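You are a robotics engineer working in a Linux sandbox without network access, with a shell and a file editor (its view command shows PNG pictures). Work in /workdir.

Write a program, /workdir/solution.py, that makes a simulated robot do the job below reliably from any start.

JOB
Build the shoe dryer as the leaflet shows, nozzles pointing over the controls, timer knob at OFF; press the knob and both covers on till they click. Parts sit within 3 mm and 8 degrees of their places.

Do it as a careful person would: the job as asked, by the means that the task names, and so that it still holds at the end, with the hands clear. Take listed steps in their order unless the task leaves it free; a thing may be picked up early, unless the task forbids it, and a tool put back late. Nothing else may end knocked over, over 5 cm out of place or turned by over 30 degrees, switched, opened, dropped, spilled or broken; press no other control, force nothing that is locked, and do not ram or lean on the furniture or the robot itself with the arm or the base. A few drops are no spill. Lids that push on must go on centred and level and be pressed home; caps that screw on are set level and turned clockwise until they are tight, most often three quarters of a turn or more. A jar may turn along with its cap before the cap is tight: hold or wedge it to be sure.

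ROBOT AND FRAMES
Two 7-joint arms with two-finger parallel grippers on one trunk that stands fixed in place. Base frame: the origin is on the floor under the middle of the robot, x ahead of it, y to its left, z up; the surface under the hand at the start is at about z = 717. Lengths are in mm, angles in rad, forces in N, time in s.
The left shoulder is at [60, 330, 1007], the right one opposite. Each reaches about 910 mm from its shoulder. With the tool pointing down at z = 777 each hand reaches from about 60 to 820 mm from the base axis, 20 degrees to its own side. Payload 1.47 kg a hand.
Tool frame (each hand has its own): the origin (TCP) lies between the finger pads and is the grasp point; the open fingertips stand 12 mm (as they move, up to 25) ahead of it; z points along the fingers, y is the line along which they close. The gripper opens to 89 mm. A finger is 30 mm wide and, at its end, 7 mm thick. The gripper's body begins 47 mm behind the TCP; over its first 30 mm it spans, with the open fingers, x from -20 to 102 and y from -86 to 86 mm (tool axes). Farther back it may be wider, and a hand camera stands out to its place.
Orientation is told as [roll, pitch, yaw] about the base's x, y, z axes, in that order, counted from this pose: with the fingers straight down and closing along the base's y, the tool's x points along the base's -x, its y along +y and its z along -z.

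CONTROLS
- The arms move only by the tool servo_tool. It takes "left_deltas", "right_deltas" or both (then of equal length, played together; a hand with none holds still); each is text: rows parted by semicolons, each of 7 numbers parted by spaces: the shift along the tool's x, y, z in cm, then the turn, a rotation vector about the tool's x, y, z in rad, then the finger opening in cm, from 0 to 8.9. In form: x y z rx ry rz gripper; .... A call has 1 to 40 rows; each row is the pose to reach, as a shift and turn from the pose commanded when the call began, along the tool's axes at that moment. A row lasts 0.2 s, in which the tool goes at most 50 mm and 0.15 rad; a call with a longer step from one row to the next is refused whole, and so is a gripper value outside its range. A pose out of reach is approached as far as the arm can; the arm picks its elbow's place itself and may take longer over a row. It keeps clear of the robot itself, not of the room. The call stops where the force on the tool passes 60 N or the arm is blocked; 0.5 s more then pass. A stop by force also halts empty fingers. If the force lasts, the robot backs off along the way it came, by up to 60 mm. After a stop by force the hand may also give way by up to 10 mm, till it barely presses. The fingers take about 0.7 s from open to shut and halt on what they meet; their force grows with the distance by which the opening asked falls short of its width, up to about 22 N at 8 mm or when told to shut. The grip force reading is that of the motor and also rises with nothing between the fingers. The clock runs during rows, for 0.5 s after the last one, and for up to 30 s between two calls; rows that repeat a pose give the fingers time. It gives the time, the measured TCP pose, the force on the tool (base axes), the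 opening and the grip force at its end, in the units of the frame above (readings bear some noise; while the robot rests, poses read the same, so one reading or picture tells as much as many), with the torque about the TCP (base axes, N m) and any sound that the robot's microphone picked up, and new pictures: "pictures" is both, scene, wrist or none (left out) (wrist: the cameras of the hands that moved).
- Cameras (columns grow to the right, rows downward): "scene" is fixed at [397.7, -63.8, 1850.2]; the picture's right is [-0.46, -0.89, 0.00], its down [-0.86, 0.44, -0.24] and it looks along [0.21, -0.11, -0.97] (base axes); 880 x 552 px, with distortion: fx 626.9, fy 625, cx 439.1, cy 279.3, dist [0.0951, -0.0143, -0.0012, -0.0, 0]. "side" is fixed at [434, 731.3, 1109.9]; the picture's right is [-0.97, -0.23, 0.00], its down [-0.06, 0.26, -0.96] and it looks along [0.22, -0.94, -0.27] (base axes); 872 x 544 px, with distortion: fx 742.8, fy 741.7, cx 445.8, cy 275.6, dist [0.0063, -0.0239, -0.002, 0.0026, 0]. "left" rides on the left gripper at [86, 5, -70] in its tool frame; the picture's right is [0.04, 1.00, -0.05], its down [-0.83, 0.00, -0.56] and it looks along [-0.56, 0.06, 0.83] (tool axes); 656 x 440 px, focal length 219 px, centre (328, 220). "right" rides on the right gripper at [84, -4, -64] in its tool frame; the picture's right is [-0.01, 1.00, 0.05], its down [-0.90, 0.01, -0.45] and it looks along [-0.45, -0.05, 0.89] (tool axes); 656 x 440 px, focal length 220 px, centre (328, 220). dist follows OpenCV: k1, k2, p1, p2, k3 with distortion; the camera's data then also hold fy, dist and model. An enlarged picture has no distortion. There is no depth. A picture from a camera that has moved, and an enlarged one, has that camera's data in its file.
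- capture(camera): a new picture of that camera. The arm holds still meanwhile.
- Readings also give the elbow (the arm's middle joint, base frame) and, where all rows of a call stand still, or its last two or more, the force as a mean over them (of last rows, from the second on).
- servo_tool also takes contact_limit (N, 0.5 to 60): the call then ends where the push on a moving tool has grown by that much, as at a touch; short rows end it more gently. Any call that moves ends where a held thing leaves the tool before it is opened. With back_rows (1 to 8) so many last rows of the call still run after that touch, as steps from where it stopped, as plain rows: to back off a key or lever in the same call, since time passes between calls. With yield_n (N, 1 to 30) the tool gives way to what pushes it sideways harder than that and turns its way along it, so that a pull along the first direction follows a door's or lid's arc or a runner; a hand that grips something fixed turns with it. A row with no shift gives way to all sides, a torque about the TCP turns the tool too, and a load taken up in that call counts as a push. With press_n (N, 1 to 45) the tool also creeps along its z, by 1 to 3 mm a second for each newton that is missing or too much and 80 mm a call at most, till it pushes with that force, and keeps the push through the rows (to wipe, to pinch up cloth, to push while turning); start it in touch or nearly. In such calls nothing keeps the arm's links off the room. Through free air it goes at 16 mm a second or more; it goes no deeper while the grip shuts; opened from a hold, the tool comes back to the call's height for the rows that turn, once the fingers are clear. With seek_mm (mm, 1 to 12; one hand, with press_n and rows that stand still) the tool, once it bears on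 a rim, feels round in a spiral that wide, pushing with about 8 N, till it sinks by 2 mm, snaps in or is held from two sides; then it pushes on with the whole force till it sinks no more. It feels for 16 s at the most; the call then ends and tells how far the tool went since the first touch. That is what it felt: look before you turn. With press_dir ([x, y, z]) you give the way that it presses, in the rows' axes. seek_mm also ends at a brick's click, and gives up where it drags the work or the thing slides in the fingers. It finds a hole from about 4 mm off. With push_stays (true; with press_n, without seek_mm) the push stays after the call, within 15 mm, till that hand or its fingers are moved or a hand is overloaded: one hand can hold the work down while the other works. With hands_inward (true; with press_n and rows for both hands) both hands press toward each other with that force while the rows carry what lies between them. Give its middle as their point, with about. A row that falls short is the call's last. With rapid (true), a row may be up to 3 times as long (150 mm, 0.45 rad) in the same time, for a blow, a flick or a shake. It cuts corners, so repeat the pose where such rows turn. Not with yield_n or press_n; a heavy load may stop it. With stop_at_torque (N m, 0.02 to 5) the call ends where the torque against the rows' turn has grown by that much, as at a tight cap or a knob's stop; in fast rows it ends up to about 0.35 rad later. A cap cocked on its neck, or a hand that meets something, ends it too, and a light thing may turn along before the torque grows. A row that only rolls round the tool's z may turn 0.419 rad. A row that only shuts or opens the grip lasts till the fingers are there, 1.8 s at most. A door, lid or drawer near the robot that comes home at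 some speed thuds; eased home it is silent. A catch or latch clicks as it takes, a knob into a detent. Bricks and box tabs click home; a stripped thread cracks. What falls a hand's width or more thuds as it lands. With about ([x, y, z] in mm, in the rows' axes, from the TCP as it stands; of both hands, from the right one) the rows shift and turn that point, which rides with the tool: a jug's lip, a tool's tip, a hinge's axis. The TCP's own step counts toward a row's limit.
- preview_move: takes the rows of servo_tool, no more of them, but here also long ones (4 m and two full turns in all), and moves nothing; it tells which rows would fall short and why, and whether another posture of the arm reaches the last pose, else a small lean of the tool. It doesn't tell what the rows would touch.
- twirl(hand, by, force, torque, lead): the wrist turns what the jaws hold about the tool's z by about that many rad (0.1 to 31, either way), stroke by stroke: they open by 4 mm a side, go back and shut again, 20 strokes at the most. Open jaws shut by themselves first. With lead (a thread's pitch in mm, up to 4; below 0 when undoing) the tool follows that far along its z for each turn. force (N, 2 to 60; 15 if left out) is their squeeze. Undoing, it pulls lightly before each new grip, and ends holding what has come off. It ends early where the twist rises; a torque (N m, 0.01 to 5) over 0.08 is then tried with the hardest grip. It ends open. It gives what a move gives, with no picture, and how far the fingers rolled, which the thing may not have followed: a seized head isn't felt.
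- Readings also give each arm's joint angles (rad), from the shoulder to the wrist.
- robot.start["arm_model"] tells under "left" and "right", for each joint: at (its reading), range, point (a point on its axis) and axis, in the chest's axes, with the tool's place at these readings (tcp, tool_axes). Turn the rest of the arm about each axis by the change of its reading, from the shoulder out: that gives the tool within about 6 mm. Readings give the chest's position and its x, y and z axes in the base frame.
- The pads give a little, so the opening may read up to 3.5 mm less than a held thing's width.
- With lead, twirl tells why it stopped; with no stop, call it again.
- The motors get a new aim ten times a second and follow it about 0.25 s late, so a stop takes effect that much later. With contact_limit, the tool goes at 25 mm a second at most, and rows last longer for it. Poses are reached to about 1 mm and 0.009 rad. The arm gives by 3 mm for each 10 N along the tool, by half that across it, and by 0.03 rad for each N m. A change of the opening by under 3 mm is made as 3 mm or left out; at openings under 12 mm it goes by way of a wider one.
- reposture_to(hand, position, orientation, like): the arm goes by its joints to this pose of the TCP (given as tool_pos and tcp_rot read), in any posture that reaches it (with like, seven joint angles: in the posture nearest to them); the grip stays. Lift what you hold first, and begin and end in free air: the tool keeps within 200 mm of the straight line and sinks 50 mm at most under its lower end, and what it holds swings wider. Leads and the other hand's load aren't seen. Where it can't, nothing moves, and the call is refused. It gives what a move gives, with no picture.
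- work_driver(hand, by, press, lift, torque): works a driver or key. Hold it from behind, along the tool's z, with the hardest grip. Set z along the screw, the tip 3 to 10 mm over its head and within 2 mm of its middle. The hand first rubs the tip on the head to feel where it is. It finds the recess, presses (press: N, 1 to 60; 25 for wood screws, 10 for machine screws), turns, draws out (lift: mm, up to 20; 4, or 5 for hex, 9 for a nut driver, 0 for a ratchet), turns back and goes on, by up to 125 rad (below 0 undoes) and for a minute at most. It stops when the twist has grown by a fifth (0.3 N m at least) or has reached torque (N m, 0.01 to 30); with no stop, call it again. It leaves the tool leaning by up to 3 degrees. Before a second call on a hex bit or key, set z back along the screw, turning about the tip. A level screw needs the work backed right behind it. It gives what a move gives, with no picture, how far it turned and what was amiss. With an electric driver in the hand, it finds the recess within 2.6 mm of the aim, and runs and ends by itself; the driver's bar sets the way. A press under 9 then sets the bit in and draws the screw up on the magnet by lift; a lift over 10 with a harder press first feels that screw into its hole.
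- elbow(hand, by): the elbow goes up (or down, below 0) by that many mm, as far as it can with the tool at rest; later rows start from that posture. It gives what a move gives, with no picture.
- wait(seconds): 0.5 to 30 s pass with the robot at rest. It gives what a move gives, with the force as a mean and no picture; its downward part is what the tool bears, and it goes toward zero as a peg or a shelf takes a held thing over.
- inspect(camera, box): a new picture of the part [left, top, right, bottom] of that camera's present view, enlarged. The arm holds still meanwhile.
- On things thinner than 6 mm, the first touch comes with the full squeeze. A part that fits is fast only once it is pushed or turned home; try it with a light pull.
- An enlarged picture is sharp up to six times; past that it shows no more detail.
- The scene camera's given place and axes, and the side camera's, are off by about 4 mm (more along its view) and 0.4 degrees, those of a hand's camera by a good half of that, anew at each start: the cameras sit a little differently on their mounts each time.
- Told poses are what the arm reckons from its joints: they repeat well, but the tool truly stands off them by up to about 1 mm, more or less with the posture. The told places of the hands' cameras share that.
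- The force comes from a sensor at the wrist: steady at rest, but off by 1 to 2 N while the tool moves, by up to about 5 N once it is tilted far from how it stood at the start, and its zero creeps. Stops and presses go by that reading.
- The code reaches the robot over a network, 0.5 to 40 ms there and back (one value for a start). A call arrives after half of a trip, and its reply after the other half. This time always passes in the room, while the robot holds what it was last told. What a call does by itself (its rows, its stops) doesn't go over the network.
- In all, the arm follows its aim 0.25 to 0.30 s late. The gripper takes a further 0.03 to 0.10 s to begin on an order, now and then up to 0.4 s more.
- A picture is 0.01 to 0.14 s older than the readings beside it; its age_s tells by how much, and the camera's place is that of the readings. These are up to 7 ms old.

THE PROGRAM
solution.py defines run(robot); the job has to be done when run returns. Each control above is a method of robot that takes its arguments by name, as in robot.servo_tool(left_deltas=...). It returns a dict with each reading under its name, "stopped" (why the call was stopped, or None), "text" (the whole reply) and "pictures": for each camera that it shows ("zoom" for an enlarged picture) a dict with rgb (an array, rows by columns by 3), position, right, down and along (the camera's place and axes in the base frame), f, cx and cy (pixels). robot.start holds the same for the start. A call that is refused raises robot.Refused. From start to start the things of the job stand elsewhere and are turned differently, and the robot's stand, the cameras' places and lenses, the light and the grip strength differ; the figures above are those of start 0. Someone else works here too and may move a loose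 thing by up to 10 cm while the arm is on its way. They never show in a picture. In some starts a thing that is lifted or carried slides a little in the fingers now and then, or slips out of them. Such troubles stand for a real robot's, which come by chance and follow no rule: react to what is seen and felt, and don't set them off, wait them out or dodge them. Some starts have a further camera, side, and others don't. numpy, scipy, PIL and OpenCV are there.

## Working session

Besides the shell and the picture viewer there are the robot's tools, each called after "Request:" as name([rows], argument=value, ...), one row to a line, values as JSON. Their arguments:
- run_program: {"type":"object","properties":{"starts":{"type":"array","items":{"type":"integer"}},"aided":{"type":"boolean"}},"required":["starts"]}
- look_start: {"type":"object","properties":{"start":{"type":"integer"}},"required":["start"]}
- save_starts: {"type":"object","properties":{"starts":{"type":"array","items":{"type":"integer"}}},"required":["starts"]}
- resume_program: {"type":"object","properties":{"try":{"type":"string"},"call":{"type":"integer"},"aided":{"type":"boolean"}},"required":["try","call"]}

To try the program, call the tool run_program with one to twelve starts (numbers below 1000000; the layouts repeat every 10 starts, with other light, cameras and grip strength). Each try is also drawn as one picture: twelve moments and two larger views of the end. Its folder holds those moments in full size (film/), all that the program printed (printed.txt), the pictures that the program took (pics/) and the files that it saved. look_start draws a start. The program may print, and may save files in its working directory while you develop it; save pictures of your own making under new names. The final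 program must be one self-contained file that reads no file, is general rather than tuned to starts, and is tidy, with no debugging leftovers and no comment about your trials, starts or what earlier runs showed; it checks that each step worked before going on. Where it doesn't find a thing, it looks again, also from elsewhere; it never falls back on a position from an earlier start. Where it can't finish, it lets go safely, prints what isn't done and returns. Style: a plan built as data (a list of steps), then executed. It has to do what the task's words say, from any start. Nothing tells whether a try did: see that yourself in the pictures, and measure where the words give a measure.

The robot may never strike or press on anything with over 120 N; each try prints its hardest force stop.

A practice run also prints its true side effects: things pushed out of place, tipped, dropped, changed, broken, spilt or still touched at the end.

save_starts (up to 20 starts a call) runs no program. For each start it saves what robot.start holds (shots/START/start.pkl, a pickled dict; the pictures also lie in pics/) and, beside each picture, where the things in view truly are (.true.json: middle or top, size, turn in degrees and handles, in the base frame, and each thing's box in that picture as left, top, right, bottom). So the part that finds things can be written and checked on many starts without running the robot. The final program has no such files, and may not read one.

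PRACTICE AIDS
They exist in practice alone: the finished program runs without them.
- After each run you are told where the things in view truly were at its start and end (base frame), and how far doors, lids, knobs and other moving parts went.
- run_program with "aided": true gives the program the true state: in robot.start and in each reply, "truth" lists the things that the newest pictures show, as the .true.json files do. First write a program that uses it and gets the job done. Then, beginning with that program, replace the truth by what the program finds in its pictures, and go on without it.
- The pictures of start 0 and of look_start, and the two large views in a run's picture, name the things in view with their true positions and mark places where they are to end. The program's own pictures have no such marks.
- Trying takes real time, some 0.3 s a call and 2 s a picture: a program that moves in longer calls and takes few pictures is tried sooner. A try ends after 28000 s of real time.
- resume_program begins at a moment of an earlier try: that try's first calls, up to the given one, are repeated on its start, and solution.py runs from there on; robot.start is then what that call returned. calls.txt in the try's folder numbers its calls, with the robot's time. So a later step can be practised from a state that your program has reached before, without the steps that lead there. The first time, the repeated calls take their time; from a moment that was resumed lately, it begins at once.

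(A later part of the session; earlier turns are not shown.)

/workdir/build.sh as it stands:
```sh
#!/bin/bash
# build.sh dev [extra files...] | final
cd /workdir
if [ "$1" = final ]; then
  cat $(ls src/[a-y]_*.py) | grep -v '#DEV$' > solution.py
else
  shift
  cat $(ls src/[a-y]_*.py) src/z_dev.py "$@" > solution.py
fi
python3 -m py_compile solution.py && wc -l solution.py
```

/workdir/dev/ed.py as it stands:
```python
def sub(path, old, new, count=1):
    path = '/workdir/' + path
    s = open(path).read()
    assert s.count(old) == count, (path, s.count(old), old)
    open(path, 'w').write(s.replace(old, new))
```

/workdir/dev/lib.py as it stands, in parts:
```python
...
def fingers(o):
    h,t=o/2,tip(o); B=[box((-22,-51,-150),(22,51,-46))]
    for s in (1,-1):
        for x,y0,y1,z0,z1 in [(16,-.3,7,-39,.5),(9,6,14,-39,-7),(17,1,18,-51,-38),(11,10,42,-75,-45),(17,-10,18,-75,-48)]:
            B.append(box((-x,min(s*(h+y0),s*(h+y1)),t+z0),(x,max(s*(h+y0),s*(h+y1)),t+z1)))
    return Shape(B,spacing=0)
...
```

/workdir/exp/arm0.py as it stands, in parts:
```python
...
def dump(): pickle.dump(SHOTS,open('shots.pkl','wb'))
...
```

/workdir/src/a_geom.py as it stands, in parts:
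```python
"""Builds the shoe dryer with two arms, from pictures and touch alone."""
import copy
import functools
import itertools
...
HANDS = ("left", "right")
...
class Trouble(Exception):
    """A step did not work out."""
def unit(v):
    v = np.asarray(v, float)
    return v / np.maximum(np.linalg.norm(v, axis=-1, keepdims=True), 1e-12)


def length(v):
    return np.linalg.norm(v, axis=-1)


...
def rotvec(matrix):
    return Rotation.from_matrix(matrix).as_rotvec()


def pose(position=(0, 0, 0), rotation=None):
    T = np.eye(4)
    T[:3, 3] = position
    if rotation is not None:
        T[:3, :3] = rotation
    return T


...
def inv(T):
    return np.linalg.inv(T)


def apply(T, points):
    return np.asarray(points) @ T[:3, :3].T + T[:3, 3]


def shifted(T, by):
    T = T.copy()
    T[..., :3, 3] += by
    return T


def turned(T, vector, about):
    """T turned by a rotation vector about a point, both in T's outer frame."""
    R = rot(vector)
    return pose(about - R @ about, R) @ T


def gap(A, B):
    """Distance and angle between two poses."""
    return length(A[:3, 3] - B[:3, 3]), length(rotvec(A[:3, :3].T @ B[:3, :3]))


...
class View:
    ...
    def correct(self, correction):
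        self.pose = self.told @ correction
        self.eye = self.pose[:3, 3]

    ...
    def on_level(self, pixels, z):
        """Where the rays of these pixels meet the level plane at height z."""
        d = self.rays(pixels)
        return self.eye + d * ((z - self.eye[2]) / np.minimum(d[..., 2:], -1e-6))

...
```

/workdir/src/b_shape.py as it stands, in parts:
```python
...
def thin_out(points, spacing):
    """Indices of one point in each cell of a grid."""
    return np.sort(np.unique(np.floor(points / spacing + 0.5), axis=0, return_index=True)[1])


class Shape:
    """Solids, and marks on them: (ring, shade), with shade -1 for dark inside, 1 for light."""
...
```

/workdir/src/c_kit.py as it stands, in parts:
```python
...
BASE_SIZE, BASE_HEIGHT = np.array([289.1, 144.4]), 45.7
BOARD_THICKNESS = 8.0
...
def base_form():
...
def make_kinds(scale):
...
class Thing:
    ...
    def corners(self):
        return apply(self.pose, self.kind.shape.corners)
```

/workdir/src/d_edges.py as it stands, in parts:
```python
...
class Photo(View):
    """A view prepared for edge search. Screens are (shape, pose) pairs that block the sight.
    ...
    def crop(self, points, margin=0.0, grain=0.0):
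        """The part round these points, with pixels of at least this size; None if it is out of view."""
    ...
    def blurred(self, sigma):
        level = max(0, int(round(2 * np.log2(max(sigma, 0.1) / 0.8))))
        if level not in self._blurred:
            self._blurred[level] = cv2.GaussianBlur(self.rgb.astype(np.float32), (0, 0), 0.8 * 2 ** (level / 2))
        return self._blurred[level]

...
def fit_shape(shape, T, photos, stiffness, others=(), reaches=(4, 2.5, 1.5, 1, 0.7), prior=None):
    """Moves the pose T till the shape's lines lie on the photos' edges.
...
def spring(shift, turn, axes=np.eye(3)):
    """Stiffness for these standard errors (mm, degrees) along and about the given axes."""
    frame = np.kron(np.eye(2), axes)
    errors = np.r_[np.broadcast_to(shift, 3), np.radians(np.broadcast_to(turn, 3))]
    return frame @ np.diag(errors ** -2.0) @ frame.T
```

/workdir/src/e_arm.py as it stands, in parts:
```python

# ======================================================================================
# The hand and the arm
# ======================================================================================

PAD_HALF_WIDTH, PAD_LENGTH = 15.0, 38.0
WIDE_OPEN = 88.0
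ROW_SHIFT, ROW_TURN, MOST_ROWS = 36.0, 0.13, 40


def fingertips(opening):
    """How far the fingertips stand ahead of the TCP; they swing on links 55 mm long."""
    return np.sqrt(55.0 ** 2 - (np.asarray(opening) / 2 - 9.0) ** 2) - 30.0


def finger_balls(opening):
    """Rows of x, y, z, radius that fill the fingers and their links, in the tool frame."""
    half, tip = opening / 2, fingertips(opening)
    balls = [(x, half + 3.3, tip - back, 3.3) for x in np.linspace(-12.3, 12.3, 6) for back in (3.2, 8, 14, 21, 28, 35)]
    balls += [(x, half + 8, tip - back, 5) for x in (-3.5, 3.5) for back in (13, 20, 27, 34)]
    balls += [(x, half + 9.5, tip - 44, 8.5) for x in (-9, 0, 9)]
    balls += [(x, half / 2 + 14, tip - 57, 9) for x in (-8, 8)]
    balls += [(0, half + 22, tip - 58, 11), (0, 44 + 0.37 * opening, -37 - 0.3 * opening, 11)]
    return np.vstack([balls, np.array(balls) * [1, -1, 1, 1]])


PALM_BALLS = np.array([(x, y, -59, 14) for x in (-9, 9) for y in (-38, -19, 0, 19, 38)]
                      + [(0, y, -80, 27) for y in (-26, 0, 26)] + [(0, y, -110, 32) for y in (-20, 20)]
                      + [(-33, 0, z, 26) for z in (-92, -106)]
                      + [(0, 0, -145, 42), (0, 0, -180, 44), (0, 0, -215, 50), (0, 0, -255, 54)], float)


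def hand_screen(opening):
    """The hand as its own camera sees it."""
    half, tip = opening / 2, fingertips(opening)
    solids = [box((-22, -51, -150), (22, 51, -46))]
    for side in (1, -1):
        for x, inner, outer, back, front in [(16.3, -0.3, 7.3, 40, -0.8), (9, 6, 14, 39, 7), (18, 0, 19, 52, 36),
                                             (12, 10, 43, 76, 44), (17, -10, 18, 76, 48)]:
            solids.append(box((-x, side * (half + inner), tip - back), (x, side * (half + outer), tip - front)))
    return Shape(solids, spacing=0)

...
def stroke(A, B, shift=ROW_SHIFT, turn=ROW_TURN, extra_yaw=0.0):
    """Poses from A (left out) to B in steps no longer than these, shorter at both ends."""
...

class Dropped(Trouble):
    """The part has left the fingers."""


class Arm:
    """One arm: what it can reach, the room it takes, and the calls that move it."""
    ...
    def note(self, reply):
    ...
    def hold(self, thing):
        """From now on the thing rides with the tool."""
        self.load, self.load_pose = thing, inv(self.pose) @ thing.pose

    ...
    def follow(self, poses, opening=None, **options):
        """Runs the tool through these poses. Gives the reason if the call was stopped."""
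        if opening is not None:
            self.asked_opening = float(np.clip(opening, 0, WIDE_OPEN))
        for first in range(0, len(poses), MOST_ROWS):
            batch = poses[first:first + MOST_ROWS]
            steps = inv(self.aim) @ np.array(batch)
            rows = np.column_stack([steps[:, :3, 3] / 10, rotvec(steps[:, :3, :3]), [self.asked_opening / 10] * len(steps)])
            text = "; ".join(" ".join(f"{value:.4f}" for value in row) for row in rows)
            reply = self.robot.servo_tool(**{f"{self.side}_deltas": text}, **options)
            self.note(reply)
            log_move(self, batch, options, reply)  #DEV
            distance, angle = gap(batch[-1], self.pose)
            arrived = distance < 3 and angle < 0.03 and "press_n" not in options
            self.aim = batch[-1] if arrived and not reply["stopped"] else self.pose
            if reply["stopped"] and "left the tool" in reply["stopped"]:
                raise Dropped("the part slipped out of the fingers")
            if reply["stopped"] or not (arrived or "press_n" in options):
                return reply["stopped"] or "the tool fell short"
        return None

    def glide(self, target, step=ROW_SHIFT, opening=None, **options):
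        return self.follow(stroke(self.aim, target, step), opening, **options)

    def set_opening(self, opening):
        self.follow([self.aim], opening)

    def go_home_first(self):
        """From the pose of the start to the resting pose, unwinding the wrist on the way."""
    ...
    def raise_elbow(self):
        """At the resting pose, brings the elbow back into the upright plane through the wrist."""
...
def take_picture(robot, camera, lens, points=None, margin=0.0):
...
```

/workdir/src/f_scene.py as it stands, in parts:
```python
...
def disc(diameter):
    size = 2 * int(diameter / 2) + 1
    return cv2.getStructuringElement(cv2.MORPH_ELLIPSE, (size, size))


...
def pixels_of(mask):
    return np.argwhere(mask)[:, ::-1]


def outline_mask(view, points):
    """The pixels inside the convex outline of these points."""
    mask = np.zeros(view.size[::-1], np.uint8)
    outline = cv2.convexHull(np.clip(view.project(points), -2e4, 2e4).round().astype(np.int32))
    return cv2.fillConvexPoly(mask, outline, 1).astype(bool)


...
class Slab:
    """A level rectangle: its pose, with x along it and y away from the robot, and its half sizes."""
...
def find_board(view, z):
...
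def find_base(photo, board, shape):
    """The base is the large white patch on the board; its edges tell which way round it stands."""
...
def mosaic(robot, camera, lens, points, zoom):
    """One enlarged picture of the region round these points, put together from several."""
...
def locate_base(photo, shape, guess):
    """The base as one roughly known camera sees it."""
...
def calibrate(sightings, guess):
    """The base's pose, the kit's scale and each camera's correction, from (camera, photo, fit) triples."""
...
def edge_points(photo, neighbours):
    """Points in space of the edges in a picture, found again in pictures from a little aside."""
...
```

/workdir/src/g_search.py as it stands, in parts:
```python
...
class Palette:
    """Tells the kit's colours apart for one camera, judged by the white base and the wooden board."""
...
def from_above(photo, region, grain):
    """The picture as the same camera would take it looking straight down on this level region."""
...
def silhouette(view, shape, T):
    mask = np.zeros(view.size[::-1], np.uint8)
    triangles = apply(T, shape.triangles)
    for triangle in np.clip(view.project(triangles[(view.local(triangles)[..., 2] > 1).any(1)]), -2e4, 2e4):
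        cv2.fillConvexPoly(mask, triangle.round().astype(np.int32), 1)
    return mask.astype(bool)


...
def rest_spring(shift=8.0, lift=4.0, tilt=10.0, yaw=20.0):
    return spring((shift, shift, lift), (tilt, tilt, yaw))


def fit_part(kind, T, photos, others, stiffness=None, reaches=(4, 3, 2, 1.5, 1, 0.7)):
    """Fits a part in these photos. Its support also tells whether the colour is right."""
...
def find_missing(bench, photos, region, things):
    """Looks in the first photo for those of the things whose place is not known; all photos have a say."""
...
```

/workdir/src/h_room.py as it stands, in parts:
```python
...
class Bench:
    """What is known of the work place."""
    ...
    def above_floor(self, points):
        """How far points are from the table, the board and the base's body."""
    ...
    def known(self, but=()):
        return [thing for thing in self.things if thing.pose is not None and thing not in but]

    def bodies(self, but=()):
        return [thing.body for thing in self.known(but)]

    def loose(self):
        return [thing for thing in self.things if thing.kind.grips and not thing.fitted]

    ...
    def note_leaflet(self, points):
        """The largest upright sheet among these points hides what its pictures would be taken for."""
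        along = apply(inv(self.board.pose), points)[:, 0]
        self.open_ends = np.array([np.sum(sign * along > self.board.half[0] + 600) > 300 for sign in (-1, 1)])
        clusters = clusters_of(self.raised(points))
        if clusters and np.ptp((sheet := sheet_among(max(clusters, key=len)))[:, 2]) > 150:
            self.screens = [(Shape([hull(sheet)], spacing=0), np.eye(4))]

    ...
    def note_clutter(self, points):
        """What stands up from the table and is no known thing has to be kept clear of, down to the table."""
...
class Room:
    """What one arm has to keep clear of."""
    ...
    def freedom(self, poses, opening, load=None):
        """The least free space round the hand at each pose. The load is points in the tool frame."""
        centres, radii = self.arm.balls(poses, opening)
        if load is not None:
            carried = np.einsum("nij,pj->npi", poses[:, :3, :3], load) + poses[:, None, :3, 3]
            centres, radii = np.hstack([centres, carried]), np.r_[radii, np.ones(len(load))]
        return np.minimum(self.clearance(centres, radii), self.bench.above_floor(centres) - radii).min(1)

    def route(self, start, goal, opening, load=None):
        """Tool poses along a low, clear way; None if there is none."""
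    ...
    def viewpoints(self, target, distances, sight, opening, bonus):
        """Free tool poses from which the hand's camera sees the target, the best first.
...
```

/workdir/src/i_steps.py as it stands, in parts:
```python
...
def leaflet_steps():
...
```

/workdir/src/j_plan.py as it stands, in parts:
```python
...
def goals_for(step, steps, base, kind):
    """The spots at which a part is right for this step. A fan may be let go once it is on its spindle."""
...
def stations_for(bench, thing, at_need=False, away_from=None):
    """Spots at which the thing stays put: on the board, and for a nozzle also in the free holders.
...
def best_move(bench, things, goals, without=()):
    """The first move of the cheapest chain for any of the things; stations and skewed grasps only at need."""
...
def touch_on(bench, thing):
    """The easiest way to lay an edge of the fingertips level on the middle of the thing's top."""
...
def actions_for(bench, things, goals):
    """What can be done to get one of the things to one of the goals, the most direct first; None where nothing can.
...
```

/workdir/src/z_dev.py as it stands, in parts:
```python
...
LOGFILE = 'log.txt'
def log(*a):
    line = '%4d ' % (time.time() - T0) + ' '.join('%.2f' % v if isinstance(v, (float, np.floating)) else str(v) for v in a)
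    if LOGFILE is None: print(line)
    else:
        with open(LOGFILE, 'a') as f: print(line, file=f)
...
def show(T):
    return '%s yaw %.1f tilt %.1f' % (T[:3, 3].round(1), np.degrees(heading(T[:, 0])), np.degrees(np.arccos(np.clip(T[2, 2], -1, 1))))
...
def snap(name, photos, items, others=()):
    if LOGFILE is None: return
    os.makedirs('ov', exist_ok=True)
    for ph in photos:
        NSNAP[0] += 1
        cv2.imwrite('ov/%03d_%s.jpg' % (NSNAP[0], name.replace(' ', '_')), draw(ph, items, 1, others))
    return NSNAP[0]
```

```bash
cd /workdir && df -h . | tail -1 && python - <<'EOF'
exec(open('/workdir/dev/ed.py').read())
sub('src/e_arm.py','''            arrived = distance < 3 and angle < 0.03 and "press_n" not in options
            self.aim = batch[-1] if arrived and not reply["stopped"] else self.pose
            if reply["stopped"] and "left the tool" in reply["stopped"]:
                raise Dropped("the part slipped out of the fingers")
            if reply["stopped"] or not (arrived or "press_n" in options):
                return reply["stopped"] or "the tool fell short"
        return None
''','''            arrived = distance < 3 and angle < 0.03 and "press_n" not in options
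            self.aim = batch[-1] if arrived and not reply["stopped"] else self.pose
            if self.load and ("left the tool" in str(reply["stopped"]) or self.opening < self.asked_opening + 1.5):
                self.load.pose, self.load = None, None
                raise Trouble("the part slipped out of the fingers")
            if reply["stopped"] or ((distance > 10 or angle > 0.08) and "press_n" not in options):
                return reply["stopped"] or "the tool fell short"
        return None
''')
sub('src/e_arm.py','''class Dropped(Trouble):
    """The part has left the fingers."""


''','')
sub('src/e_arm.py','''    def set_opening(self, opening):
''','''    def settle_at(self, target):
        """Goes to a pose close by and takes up the error that is left."""
        for _ in range(3):
            aim = target @ inv(self.pose) @ self.aim
            self.follow([*stroke(self.aim, aim, 15, 0.06), aim], contact_limit=None)
            distance, angle = gap(self.pose, target)
            if distance < 0.35 and angle < 0.005:
                break

    def push_down(self, force, poses=None, **options):
        way = (-Z @ self.aim[:3, :3]).tolist()
        return self.follow([self.aim] * 4 if poses is None else poses, press_n=force, press_dir=way, **options)

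    def set_opening(self, opening):
'''.replace(', contact_limit=None',''))
open('src/h_room.py','a').write('''

def travel(bench, arm, goal, opening=None):
    """Takes the tool to the goal by a clear way, with the other arm at rest."""
    if goal is not arm.home:
        rest(bench, [other for other in bench.arms if other is not arm])
    cloud = arm.load and arm.load.kind.shape.cloud
    load = apply(arm.load_pose, cloud[thin_out(cloud, 6.0)]) if arm.load else None
    way = Room(bench, arm, (arm.load,)).route(arm.aim, goal, arm.opening if opening is None else opening, load)
    if stop := arm.follow(way + way[-1:], opening) if way else "there is no clear way":
        raise Trouble(f"the {arm.side} hand did not get there: {stop}")


def rest(bench, arms):
    for arm in arms:
        if gap(arm.pose, arm.home)[0] > 15:
            travel(bench, arm, arm.home, 30)
            arm.raise_elbow()
''')
open('src/k_eyes.py','w').write('''

# ======================================================================================
# Keeping track of where things are
# ======================================================================================

TOLD_TABLE_HEIGHT = 717.0
CONTENTS = {"nozzle": 4, "drip cup": 4, "air filter": 1, "fan wheel": 1, "intake cover": 1, "long tube": 2,
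            "short tube": 2, "cedar cover": 1, "cedar block": 1, "timer knob": 1, "holder": 4, "peg": 4}
SIGHT, HIGH_SIGHT = unit([-0.5, 0, 1]), unit([-0.25, 0, 1])     # lines of sight in the tool frame


class Eyes:
    """Takes the pictures, and keeps the bench true to them."""

    def __init__(self, robot, arms):
        self.robot, self.arms = robot, arms
        self.correction, self.palette = np.eye(4), None
        self.overview = Photo(take_picture(robot, "scene", None))
        self.bench = Bench(arms, find_board(self.overview, TOLD_TABLE_HEIGHT + BOARD_THICKNESS))

    def from_scene(self, region):
        picture = mosaic(self.robot, "scene", self.overview, region.corners(), 3)
        return Photo(picture, self.correction, palette=self.palette)

    def region(self, centre, half):
        return Slab(pose([*centre[:2], self.bench.board.z], self.bench.board.pose[:3, :3]), np.ones(2) * half)

    @property
    def everywhere(self):
        return Slab(self.bench.board.pose, self.bench.board.half + [180, 120])

    def go_and_see(self, arm, target, distances, bonus, sight=SIGHT):
        room = Room(self.bench, arm)
        for T in itertools.islice(room.viewpoints(target, distances, sight, 0, bonus), 5):
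            if room.route(arm.aim, T, 0):
                travel(self.bench, arm, T, 0)
                return True
        return False

    # ---- the first look round

    def survey(self):
        """Measures the base, the cameras and the kit's scale; finds the parts and what stands round them."""
        bench, shape = self.bench, Shape(*base_form(), spacing=2.5)
        guess = find_base(self.overview, bench.board, shape)
        views, rounds = [], []
        for arm in self.arms:
            views += [(arm.side, photo) for photo in self.views_of_base(arm, guess[:3, 3])]
            rounds += [(arm.side, photos) for photos in self.views_round_board(arm)]
        rest(bench, self.arms)
        self.overview = Photo(take_picture(self.robot, "scene", None))
        whole = self.from_scene(self.everywhere)
        views += [(side, photos[0]) for side, photos in rounds] + [("scene", whole.crop(apply(guess, shape.corners), 50))]
        sightings = [(camera, photo, locate_base(photo, shape, guess)) for camera, photo in views]
        log('sightings', [(c[0], round(float(f.support), 2)) for c, _, f in sightings])  #DEV
        sightings = [sighting for sighting in sightings if sighting[2].support > 0.72 or sighting[0] == "scene"]
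        if len(sightings) < 3:
            raise Trouble("the hands' cameras do not show the base")
        base_pose, scale, corrections = calibrate(sightings, guess)

        self.correction = corrections["scene"]
        for photo in (self.overview, whole):
            photo.correct(self.correction)
        for side, photo in views + [(side, photo) for side, photos in rounds for photo in photos]:
            photo.correct(corrections.setdefault(side, np.eye(4)))
        kinds = make_kinds(scale)
        bench.board = find_board(self.overview, base_pose[2, 3] - scale * BASE_HEIGHT)
        bench.base = Thing(kinds["base"], base_pose)
        bench.things = [bench.base] + [Thing(kinds[name]) for name, count in CONTENTS.items() for _ in range(count)]
        self.palette = whole.palette = Palette([whole], bench.deck, bench.board)
        for arm in self.arms:
            own = [photo for side, photo in views if side == arm.side] or [whole]
            arm.correction, arm.palette = corrections[arm.side], Palette(own, bench.deck, bench.board)

        points = np.vstack([np.zeros((0, 3))] + [edge_points(photos[0], photos[1:]) for _, photos in rounds])
        bench.note_leaflet(points)
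        keep('survey', self, whole, points)  #DEV
        find_missing(bench, [whole], self.everywhere, bench.things)
        bench.note_clutter(points)
        snap('survey', [from_above(whole, self.everywhere, 0.8)], bench.bodies(), bench.bodies())  #DEV

    def views_of_base(self, arm, target):
        turns = []

        def novelty(sights, rotations):
            apart = [np.minimum(length(rotvec(rotations @ R.T)), 1.5) + 2 * np.minimum(length(sights - R @ SIGHT), 0.6)
                     for R in turns]
            return 3 * np.min(apart, 0) if turns else 0

        while len(turns) < 3 and self.go_and_see(arm, target, [240, 280, 330, 390], novelty):
            turns.append(arm.pose[:3, :3])
            yield arm.photo()

    def views_round_board(self, arm):
        """Groups of four photos of the board's ends and of its far side, each taken a little apart."""
        board = self.bench.board
        for side, far in [(-1, 0), (0, 1), (1, 0)]:
            target = apply(board.pose, [side * (board.half[0] + 60), far * board.half[1], 110])
            wanted = unit(board.pose[:3, :3] @ [0.55 * side, 0.6, -1])
            if arm is min(self.arms, key=lambda a: length(a.shoulder - target)) and self.go_and_see(
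                    arm, target, [420, 490, 570], lambda sights, _: -5 * length(sights - wanted), HIGH_SIGHT):
                first, back = arm.aim, unit((arm.shoulder - arm.aim[:3, 3]) * [1, 1, 0])
                inward = np.cross(Z, back) * np.sign(np.cross(Z, back) @ (board.pose - first)[:3, 3])
                photos = [arm.photo()]
                for offset in (60 * back, 60 * back + 60 * inward, 15 * back + 60 * inward):
                    travel(self.bench, arm, shifted(first, offset))
                    photos.append(arm.photo())
                yield photos[2:] + photos[:2]

    # ---- from above

    def review(self):
        """With the arms at rest, looks closely at all that has changed since the last time."""
        bench = self.bench
        rest(bench, self.arms)
        before, self.overview = self.overview, Photo(take_picture(self.robot, "scene", None), self.correction)
        change = np.log((self.overview.blurred(1.1) + 15) / (before.blurred(1.1) + 15))
        inside = outline_mask(self.overview, self.everywhere.corners())
        changed = (np.abs(change - np.median(change[inside], 0)).max(2) > 0.11) & inside
        count, labels = cv2.connectedComponents(cv2.dilate(changed.astype(np.uint8), disc(31)))
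        places = []
        for patch in (changed & (labels == label) for label in range(1, count)):
            if patch.sum() > 12:
                points = apply(inv(bench.board.pose), self.overview.on_level(pixels_of(patch), bench.board.z))
                middle = apply(bench.board.pose, (points.min(0) + points.max(0)) / 2)
                region = self.region(middle, np.ptp(points[:, :2], axis=0) / 2 + 60)
                places.append((self.from_scene(region), region))
                for thing in bench.known():
                    if thing.kind.grips and patch[silhouette(self.overview, *thing.body)].mean() > 0.05:
                        self.check_from_above(thing, places[-1][0])
        for photo, region in places:
            find_missing(bench, [photo], region, bench.things)
            snap('review', [photo], bench.bodies(), bench.bodies())  #DEV

    def check_from_above(self, thing, photo):
        fit = fit_part(thing.kind, thing.pose, [photo], self.bench.bodies((thing,)), rest_spring(lift=1, tilt=4))
        log('  review', thing.kind.name, thing.fitted, fit.support, fit.seen, (fit.pose - thing.pose)[:3, 3])  #DEV
        if fit.seen < 3 * thing.kind.shape.radius:
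            return
        if fit.support < (0.3 if thing.fitted else 0.55):
            thing.pose, thing.fitted = None, False
        elif not thing.fitted and np.dot(gap(fit.pose, thing.pose), (1, 20)) > 3:
            thing.pose, thing.support = fit.pose, fit.support

    def search_for(self, things):
        """Looks all over for things whose place is not known: from above, then with the hands' cameras."""
        bench = self.bench
        rest(bench, self.arms)
        find_missing(bench, [self.from_scene(self.everywhere)], self.everywhere, things)
        for along, across in itertools.product((-1, -0.5, 0, 0.5, 1), (-0.6, 0.6)):
            if any(thing.pose is not None for thing in things):
                break
            target = apply(bench.board.pose, [*bench.board.half * (along, across), 20])
            arm = min(self.arms, key=lambda a: length(a.shoulder - target))
            region = self.region(target, 150)
            if self.go_and_see(arm, target, [300, 360, 420], lambda sights, _: -4 * sights[:, 2], HIGH_SIGHT):
                find_missing(bench, [arm.photo(region.corners())], region, things)
        bench.phantoms.clear()

    # ---- from the hand

    def look_closely(self, arm, thing):
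        """Brings the pose of a loose thing up to date from the hand's camera."""
        bench, kind, middle = self.bench, thing.kind, thing.middle
        photos = [arm.photo(thing.corners, 30)]
        fit = fit_part(kind, thing.pose, photos, bench.bodies((thing,)), rest_spring(lift=2, tilt=5))
        log('  close', kind.name, fit.support, fit.seen, fit.doubt, (fit.pose - thing.pose)[:3, 3], show(fit.pose), snap('close', photos, [(kind.shape, fit.pose)], bench.bodies((thing,))), vs_truth(arm, kind, fit.pose))  #DEV
        thing.pose = None
        if fit.support < 0.75:
            find_missing(bench, photos, self.region(middle, 50 + 2 * kind.shape.radius), [thing])
        if fit.support > 0.55 and (thing.pose is None or fit.support > thing.support - 0.03):
            thing.pose, thing.support = fit.pose, fit.support
        if thing.pose is None:
            bench.phantoms.append((kind, middle))
            raise Trouble(f"the {kind.name} is not where it was seen")

    def look_in_hand(self, arm, more_photos=()):
        """Brings the pose of what the hand holds up to date."""
        thing = arm.load
        photos, others = [arm.photo(thing.corners, 12), *more_photos], self.bench.bodies((thing,))
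        pads, axes = apply(arm.pose, Z * (fingertips(arm.opening) - 6)), arm.pose[:3, :3]
        stiffness = spring((3, 1, 3), (2, 6, 2), axes)
        best = fit_part(thing.kind, thing.pose, photos, others, stiffness, (3, 2, 1.5, 1, 0.7))
        slips = [(axes @ (np.array(way) * size), np.zeros(3)) for size in (0.2, -0.2, 0.45, -0.45) for way in (Y, X)]
        slips += [(np.zeros(3), axes @ (np.array(way) * size)) for size in (7, -7) for way in (Z, X)]
        for turn, shift in slips:
            if best.support < 0.72:
                start = shifted(turned(thing.pose, turn, pads), shift)
                fit = fit_part(thing.kind, start, photos, others, stiffness / 9, (6, 4, 3, 2, 1.5, 1, 0.7))
                best = fit if fit.support > best.support + 0.03 else best
        log('  in hand', thing.kind.name, best.support, best.seen, best.doubt, (best.pose - thing.pose)[:3, 3] @ axes, np.degrees(rotvec(best.pose[:3, :3] @ thing.pose[:3, :3].T) @ axes), snap('hand', photos[:1], [(thing.kind.shape, best.pose)], others), vs_truth(arm, thing.kind, best.pose))  #DEV
        if best.support > 0.4:
            thing.pose = best.pose
            arm.hold(thing)

    def seat_as_seen(self, arm, spot):
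        """The spot's pose as this hand's camera shows it now, and the photos."""
        if spot.host is None:
            return spot.pose, []
        photos = [arm.photo(spot.pose[None, :3, 3] + Z * spot.depth, 50), arm.photo()]
        fit = fit_shape(*spot.host.body, photos, spring((1.5, 1.5, 1), (0.4, 0.4, 1)),
                        self.bench.bodies((spot.host,)), (3, 2, 1.5, 1, 0.7))
        seat = fit.pose @ inv(spot.host.pose) @ spot.pose
        log('  seat', spot.host.kind.name, fit.support, fit.seen, fit.doubt, (seat - spot.pose)[:3, 3], np.degrees(rotvec(seat[:3, :3] @ spot.pose[:3, :3].T)), snap('seat', photos[:1], [(spot.host.kind.shape, fit.pose)], self.bench.bodies((spot.host,))))  #DEV
        if fit.support < 0.35 and fit.seen > 60:
            raise Trouble(f"the {spot.host.kind.name} is not where it was seen")
        return seat, photos

    def misfit(self, arm, thing, spot):
        """How a part that was let go lies off its seat: aside, above, and in its angle."""
        seat, photos = self.seat_as_seen(arm, spot)
        seat, others = shifted(seat, -Z * spot.short), self.bench.bodies((thing,))
        photos[1] = arm.photo(thing.corners, 15)
        fit = max((fit_part(thing.kind, T, photos, others, spring((0.7, 0.7, 5), (2, 2, 6)), (3, 2, 1.5, 1, 0.7))
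                   for T in (seat, thing.pose)), key=lambda fit: fit.support)
        off = inv(seat) @ fit.pose
        turn = rotvec(off[:3, :3]) * [1, 1, thing.kind.turns <= 2]
        shift = (fit.pose - seat)[:3, 3]
        log('  misfit', thing.kind.name, fit.support, fit.seen, shift, np.degrees(turn), snap('fitted', photos[1:], [(thing.kind.shape, fit.pose)], others), vs_truth(arm, thing.kind, fit.pose))  #DEV
        if fit.support < 0.35 and fit.seen > 60:
            thing.pose = None
            raise Trouble(f"the {thing.kind.name} is not in its seat")
        thing.pose = shifted(spot.pose, -Z * spot.short) @ off
        return length(shift[:2]), shift[2], length(turn)
''')
open('src/l_work.py','w').write('''

# ======================================================================================
# The work
# ======================================================================================

MOST_TURNS, MOST_FAILURES = 90, 10


class Worker:
    """Takes parts, puts them in place, and checks each of these acts."""

    def __init__(self, eyes, steps):
        self.eyes, self.bench, self.steps = eyes, eyes.bench, steps

    def advance(self, due):
        """Does one thing toward one of these steps."""
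        options = []
        for step in due:
            things = [thing for thing in self.bench.loose() if thing.kind.name == step.part]
            if all(thing.pose is None for thing in things):
                self.eyes.search_for(things)
            goals = goals_for(step, self.steps, self.bench.base, things[0].kind)
            options.append(actions_for(self.bench, [thing for thing in things if thing.pose is not None], goals))
        action = next(filter(None, itertools.chain(map(next, options), *options)), None)
        if action is None:
            raise Trouble(f"no {due[0].part} can be found and taken")
        if isinstance(action, Touch):
            self.draw_nearer(action)
        else:
            self.put(self.take(action))

    def take(self, move):
        """Picks the thing up. Gives the move as it stands after the looks from close by."""
        bench, thing = self.bench, move.thing
        for _ in range(4):
            tell_move(move)  #DEV
            travel(bench, move.arm, thing.pose @ move.grasp @ pose(-Z * STAND_OFF), move.openings[0])
            self.eyes.look_closely(move.arm, thing)
            move = self.replan(move)
            distance, angle = gap(move.arm.pose, thing.pose @ move.grasp @ pose(-Z * STAND_OFF))
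            if distance < 12 and angle < 0.2:
                break
        else:
            raise Trouble(f"the {thing.kind.name} does not look the same twice")
        tell_move(move)  #DEV
        arm, goal = move.arm, thing.pose @ move.grasp
        arm.glide(goal @ pose(-Z * (STAND_OFF - 10)), 15, move.openings[0])
        if arm.glide(goal @ inv(arm.pose) @ arm.aim, 4, contact_limit=5):
            if gap(arm.pose, goal)[0] > 3:
                thing.failed_grasps.append(goal)
                raise Trouble(f"the fingers met something on their way to the {thing.kind.name}")
            arm.glide(shifted(arm.aim, Z))
        arm.set_opening(move.width - 10)
        if arm.opening < arm.asked_opening + 3:
            thing.failed_grasps.append(goal)
            raise Trouble(f"the fingers missed the {thing.kind.name}")
        thing.pose = arm.pose @ inv(move.grasp)
        arm.hold(thing)
        if arm.glide(shifted(arm.aim, Z * move.source.rise), 5, contact_limit=20):
            thing.failed_grasps.append(goal)
            self.let_go(arm, move.openings[0])
            raise Trouble(f"the {thing.kind.name} is caught")
        self.eyes.look_in_hand(arm)
        distance, angle = gap(inv(arm.load_pose), move.grasp)
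        return self.replan(move) if distance > 3 or angle > 0.08 else move

    def replan(self, move):
        new = best_move(self.bench, [move.thing], move.goals)
        if new is None:
            raise Trouble(f"the {move.thing.kind.name} cannot be put in place as it lies")
        return new

    def put(self, move):
        arm, thing, spot = move.arm, move.thing, move.target
        travel(self.bench, arm, shifted(spot.pose, Z * spot.rise) @ inv(arm.load_pose))
        arm.heard.clear()
        for _ in range(3):
            seat, photos = self.eyes.seat_as_seen(arm, spot)
            self.eyes.look_in_hand(arm, photos[:1])
            if self.lower(arm, seat, spot):
                break
            arm.glide(shifted(arm.aim, Z * (seat[2, 3] + spot.rise - thing.pose[2, 3])), 5, contact_limit=25)
        else:
            thing.failed_grasps.append(arm.pose)
            raise Trouble(f"the {thing.kind.name} does not go into its seat")
        self.let_go(arm, move.openings[1])
        thing.failed_grasps.clear()
        if spot.step:
            self.finish(arm, thing, spot)

    def lower(self, arm, seat, spot):
        """Lowers the load onto or into its seat, by feel where it catches. Tells whether it got there."""
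        def height():
            return arm.load.pose[2, 3] - seat[2, 3]

        arm.settle_at(shifted(seat, Z * (spot.depth + 4)) @ inv(arm.load_pose))
        if spot.host is None:
            arm.glide(shifted(arm.aim, -Z * (height() + 2 * (spot.short == 0))), 1.5, contact_limit=3)
            return height() < 4
        enough, felt = 5 if spot.step and spot.step.clicks else 1.5, False
        for _ in range(6):
            before = height()
            arm.glide(shifted(arm.aim, -Z * (before + 1.5 * (spot.short == 0))), 2, contact_limit=6)
            log('  lowered', before, height())  #DEV
            if height() < enough:
                return True
            if before - height() < 0.7:
                if felt:
                    break
                felt = True
                arm.push_down(12, seek_mm=4)
                log('  sought', height())  #DEV
        return height() < enough

    def let_go(self, arm, opening):
        arm.load = None
        arm.set_opening(max(opening, arm.opening + 4))
        arm.glide(arm.aim @ pose(-Z * STAND_OFF), 10)

    def finish(self, arm, thing, spot):
        """Checks a part in its seat, and presses it home where it clicks or stands proud."""
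        name, step = thing.kind.name, spot.step
        aside, above, angle = self.eyes.misfit(arm, thing, spot)
        if aside > 3 or angle > 0.12:
            raise Trouble(f"the {name} sits askew")
        clicked = any("click" in sound for sound in arm.heard)
        if above > 2 or (step.clicks and not clicked):
            arm = self.press(thing, (20, 33, 45) if step.clicks else (20,))
            clicked = any("click" in sound for sound in arm.heard)
            aside, above, angle = self.eyes.misfit(arm, thing, spot)
        if aside > 2.5 or above > 2 or angle > 0.11:
            raise Trouble(f"the {name} is not home")
        log('FITTED', name, clicked)  #DEV
        thing.pose, thing.fitted, step.thing = shifted(spot.pose, -Z * spot.short), True, thing

    def set_tips_on(self, touch):
        travel(self.bench, touch.arm, shifted(touch.pose, Z * 20), 0)
        touch.arm.heard.clear()
        touch.arm.glide(shifted(touch.pose, -Z * 12), 2.5, contact_limit=3)

    def press(self, thing, forces):
        """Presses on the thing with shut fingers, harder each time till it clicks. Gives the arm that did it."""
        touch = touch_on(self.bench, thing)
        if touch is None:
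            raise Trouble(f"the fingers cannot get on top of the {thing.kind.name}")
        arm = touch.arm
        self.set_tips_on(touch)
        for force in forces:
            if not any("click" in sound for sound in arm.heard):
                arm.push_down(force)
        arm.glide(shifted(touch.pose, Z * 25) @ pose(-Z * 20), 10)
        return arm

    def draw_nearer(self, touch):
        arm = touch.arm
        self.set_tips_on(touch)
        arm.push_down(4, stroke(arm.aim, shifted(arm.aim, 70 * unit((arm.shoulder - touch.thing.middle) * [1, 1, 0])), 5))
        arm.glide(shifted(arm.aim, Z * 40), 10)
        touch.thing.pose = None

    def free_hands(self):
        """Sets down what a hand holds, and draws the hands back from the work."""
        for arm in self.bench.arms:
            if arm.load:
                with contextlib.suppress(Trouble):
                    if move := best_move(self.bench, [arm.load], stations_for(self.bench, arm.load, True)):
                        self.put(move)
            with contextlib.suppress(Trouble):
                if arm.load:
                    arm.glide(shifted(arm.aim, -Z * self.bench.above_floor(arm.load.corners).min()), 4, contact_limit=4)
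            if gap(arm.pose, arm.home)[0] > 15 and (arm.load or Room(self.bench, arm).freedom(arm.pose[None], arm.opening)[0] < 6):
                self.let_go(arm, arm.opening + 10)


def execute(worker, steps):
    """Works through the steps in the leaflet's order; a step that has come undone is done again."""
    failures = 0
    for turn in range(MOST_TURNS):
        checkpoint(worker, turn)  #DEV
        due = [step for step in steps if not step.done]
        if not due or failures == MOST_FAILURES:
            return
        try:
            worker.advance([step for step in due if step.picture == due[0].picture])
        except Trouble as trouble:
            print(f"Trying anew: {trouble}.")
            log('TROUBLE', trouble)  #DEV
            failures += 1
            worker.free_hands()
        worker.eyes.review()
        if sum(not step.done for step in steps) < len(due):
            failures = 0


def run(robot):
    robot = Counting(robot)  #DEV
    if resumed(robot): return  #DEV
    steps = leaflet_steps()
    try:
        arms = [Arm(robot, side) for side in HANDS]
        for arm in arms:
            arm.go_home_first()
        eyes = Eyes(robot, arms)
        eyes.survey()
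        execute(Worker(eyes, steps), steps)
    except Trouble as trouble:
        print(f"Giving up: {trouble}.")
    left = [step.part for step in steps if not step.done]
    print(f"Not fitted: {', '.join(left)}." if left else "The shoe dryer is built.")
''')
sub('src/a_geom.py','import copy\n','import contextlib\nimport copy\n')
open('src/z_dev.py','a').write('''
import gzip, json
def cfg():
    try: return json.load(open('/workdir/dev/cfg.json'))
    except Exception: return {}
class Counting:
    def __init__(s, r): s._r, s._n, s.start, s.Refused, s.truth = r, 0, r.start, r.Refused, None
    def __getattr__(s, name):
        f = getattr(s._r, name)
        def call(**k):
            s._n += 1; reply = f(**k)
            if reply.get('truth') is not None: s.truth = reply['truth']
            return reply
        return call
class Pk(pickle.Pickler):
    def persistent_id(s, o):
        if isinstance(o, Counting): return ('robot',)
        if isinstance(o, Kind): return ('kind', o.name, float(o.scale))
        if isinstance(o, type) and globals().get(o.__name__) is o and o.__module__ == Pk.__module__: return ('class', o.__name__)
        if isinstance(o, dict) and o and all(isinstance(k, int) for k in o) and all(isinstance(v, np.ndarray) and v.ndim == 3 for v in o.values()): return ('empty',)
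        if isinstance(o, np.ndarray) and o.dtype == np.uint8 and o.ndim == 3: return ('png', cv2.imencode('.png', o)[1].tobytes())
def keep(name, *what):
    if LOGFILE is None: return
    os.makedirs('ck', exist_ok=True)
    with open('ck/%s.pkl' % name, 'wb') as f: Pk(f).dump(what)
def fetch(path, robot=None):
    kinds = {}
    class U(pickle.Unpickler):
        def persistent_load(s, p):
            if p[0] == 'robot': return robot
            if p[0] == 'class': return globals()[p[1]]
            if p[0] == 'empty': return {}
            if p[0] == 'png': return cv2.imdecode(np.frombuffer(p[1], np.uint8), 1)
            if not kinds: kinds.update(make_kinds(p[2]))
            return kinds[p[1]]
    return U(open(path, 'rb')).load()
def checkpoint(worker, turn):
    n = worker.eyes.robot._n
    log('==== turn', turn, 'call', n, 'done', sum(s.done for s in worker.steps), 'missing', [t.kind.name for t in worker.bench.things if t.pose is None])
    keep('%04d' % n, worker)
    c = cfg()
    if turn >= c.get('turns', 999) or os.path.exists('/workdir/dev/STOP'): raise Trouble('dev stop')
def resumed(robot):
    if robot.start['time'] < 5: return False
    c = cfg(); robot._n = c['call']
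    worker, = fetch('/workdir/runs/%s/ck/%04d.pkl' % (c['try'], c['call']), robot)
    for s, new in zip(worker.steps, leaflet_steps()): s.place, s.depth = new.place, new.depth
    for arm in worker.bench.arms: arm.note(robot.start)
    try: (globals().get('experiment') or execute)(worker, worker.steps)
    except Trouble as t: print('end', t)
    print([s.part for s in worker.steps if not s.done])
    return True
def tell_move(m):
    ln = lambda S: np.degrees(np.arccos(-(S.pose @ m.grasp)[2, 2].clip(-1, 1)))
    log('MOVE', m.thing.kind.name, m.arm.side, 'cost', m.cost, 'lean %d>%d' % (ln(m.source), ln(m.target)), 'w', m.width, 'open', np.round(m.openings), 'tips', apply(m.grasp, Z * fingertips(m.width)).round(1), 'from', show(m.source.pose), 'to', 'seat' if m.target.step else 'holder' if m.target.host else 'board', show(m.target.pose), 'short', m.target.short)
TRUE_NAME = {'nozzle': 'toe nozzle', 'long tube': 'long air tube', 'short tube': 'short air tube'}
def vs_truth(arm, kind, T):
    truth = getattr(arm.robot, 'truth', None) or []
    if isinstance(truth, dict): truth = truth.get('things') or [t for v in truth.values() for t in (v['things'] if isinstance(v, dict) else v)]
    mid = apply(T, kind.shape.middle)
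    same = [t for t in truth if t['name'] == TRUE_NAME.get(kind.name, kind.name) and 'centre' in t]
    if not same: return ''
    t = min(same, key=lambda t: length(mid - t['centre']))
    return 'TRUE off %s yaw %s tilt %s' % ((mid - t['centre']).round(1), t.get('yaw'), t.get('tilt'))
''')
EOF
echo '{"turns":7}' > dev/cfg.json; ./build.sh dev
```

```text
/dev/vda        252G  2.1G   80G   3% /
2415 solution.py
```

Request:
run_program(starts=[13], aided=true)

```text
start 13: the program ran to its end; ended at 315 s after 210 calls; force stops 0; side effects: none; picture: runs/008_start13/film.png
truly, at the start (base frame, mm): fan wheel middle [607.0, 10.0, 736.0], turned 101.0 degrees; air filter middle [544.0, -76.0, 730.0], turned 11.0 degrees; cedar block middle [780.0, -351.0, 734.0], turned -94.0 degrees; drip cup middle [583.0, 190.0, 729.0], turned -68.0 degrees; long air tube middle [769.0, 72.0, 791.0], turned 81.0 degrees; toe nozzle middle [867.0, 202.0, 731.0], turned 125.0 degrees; drip cup middle [527.0, 58.0, 726.0], turned -62.0 degrees; long air tube middle [682.0, 85.0, 791.0], turned 84.0 degrees; toe nozzle middle [682.0, 229.0, 731.0], turned -98.0 degrees; drip cup middle [546.0, -542.0, 726.0], turned -2.0 degrees; short air tube middle [703.0, -522.0, 762.0], turned 86.0 degrees; toe nozzle middle [728.0, -439.0, 731.0], turned -3.0 degrees; drip cup middle [489.0, -401.0, 729.0], turned -119.0 degrees; short air tube middle [607.0, -233.0, 762.0], turned 19.0 degrees; toe nozzle middle [615.0, -481.0, 731.0], turned 88.0 degrees; intake cover middle [620.0, -80.0, 732.0], turned 180.0 degrees
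truly, at the end (base frame, mm): fan wheel middle [708.0, -140.0, 751.0], turned -42.0 degrees; air filter middle [708.0, -140.0, 774.0], turned -90.0 degrees; drip cup middle [583.0, 191.0, 729.0], turned -68.0 degrees; long air tube middle [769.0, 72.0, 791.0], turned 81.0 degrees; toe nozzle middle [868.0, 202.0, 731.0], turned 125.0 degrees; drip cup middle [527.0, 58.0, 726.0], turned -61.0 degrees; long air tube middle [683.0, 85.0, 791.0], turned 84.0 degrees; toe nozzle middle [682.0, 229.0, 731.0], turned -98.0 degrees; drip cup middle [546.0, -542.0, 726.0], turned -2.0 degrees; short air tube middle [703.0, -522.0, 762.0], turned 86.0 degrees; toe nozzle middle [729.0, -439.0, 731.0], turned -2.0 degrees; drip cup middle [489.0, -401.0, 729.0], turned -119.0 degrees; short air tube middle [608.0, -233.0, 762.0], turned 19.0 degrees; toe nozzle middle [615.0, -481.0, 731.0], turned 88.0 degrees; intake cover middle [620.0, -80.0, 732.0], turned 180.0 degrees; cedar cover middle [694.0, -226.0, 778.0], turned -99.0 degrees
Trying anew: the part slipped out of the fingers.
Trying anew: the fingers missed the fan wheel.
Giving up: dev stop.
Not fitted: intake cover, drip cup, drip cup, drip cup, drip cup, short tube, short tube, long tube, long tube, nozzle, nozzle, nozzle, nozzle.
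```

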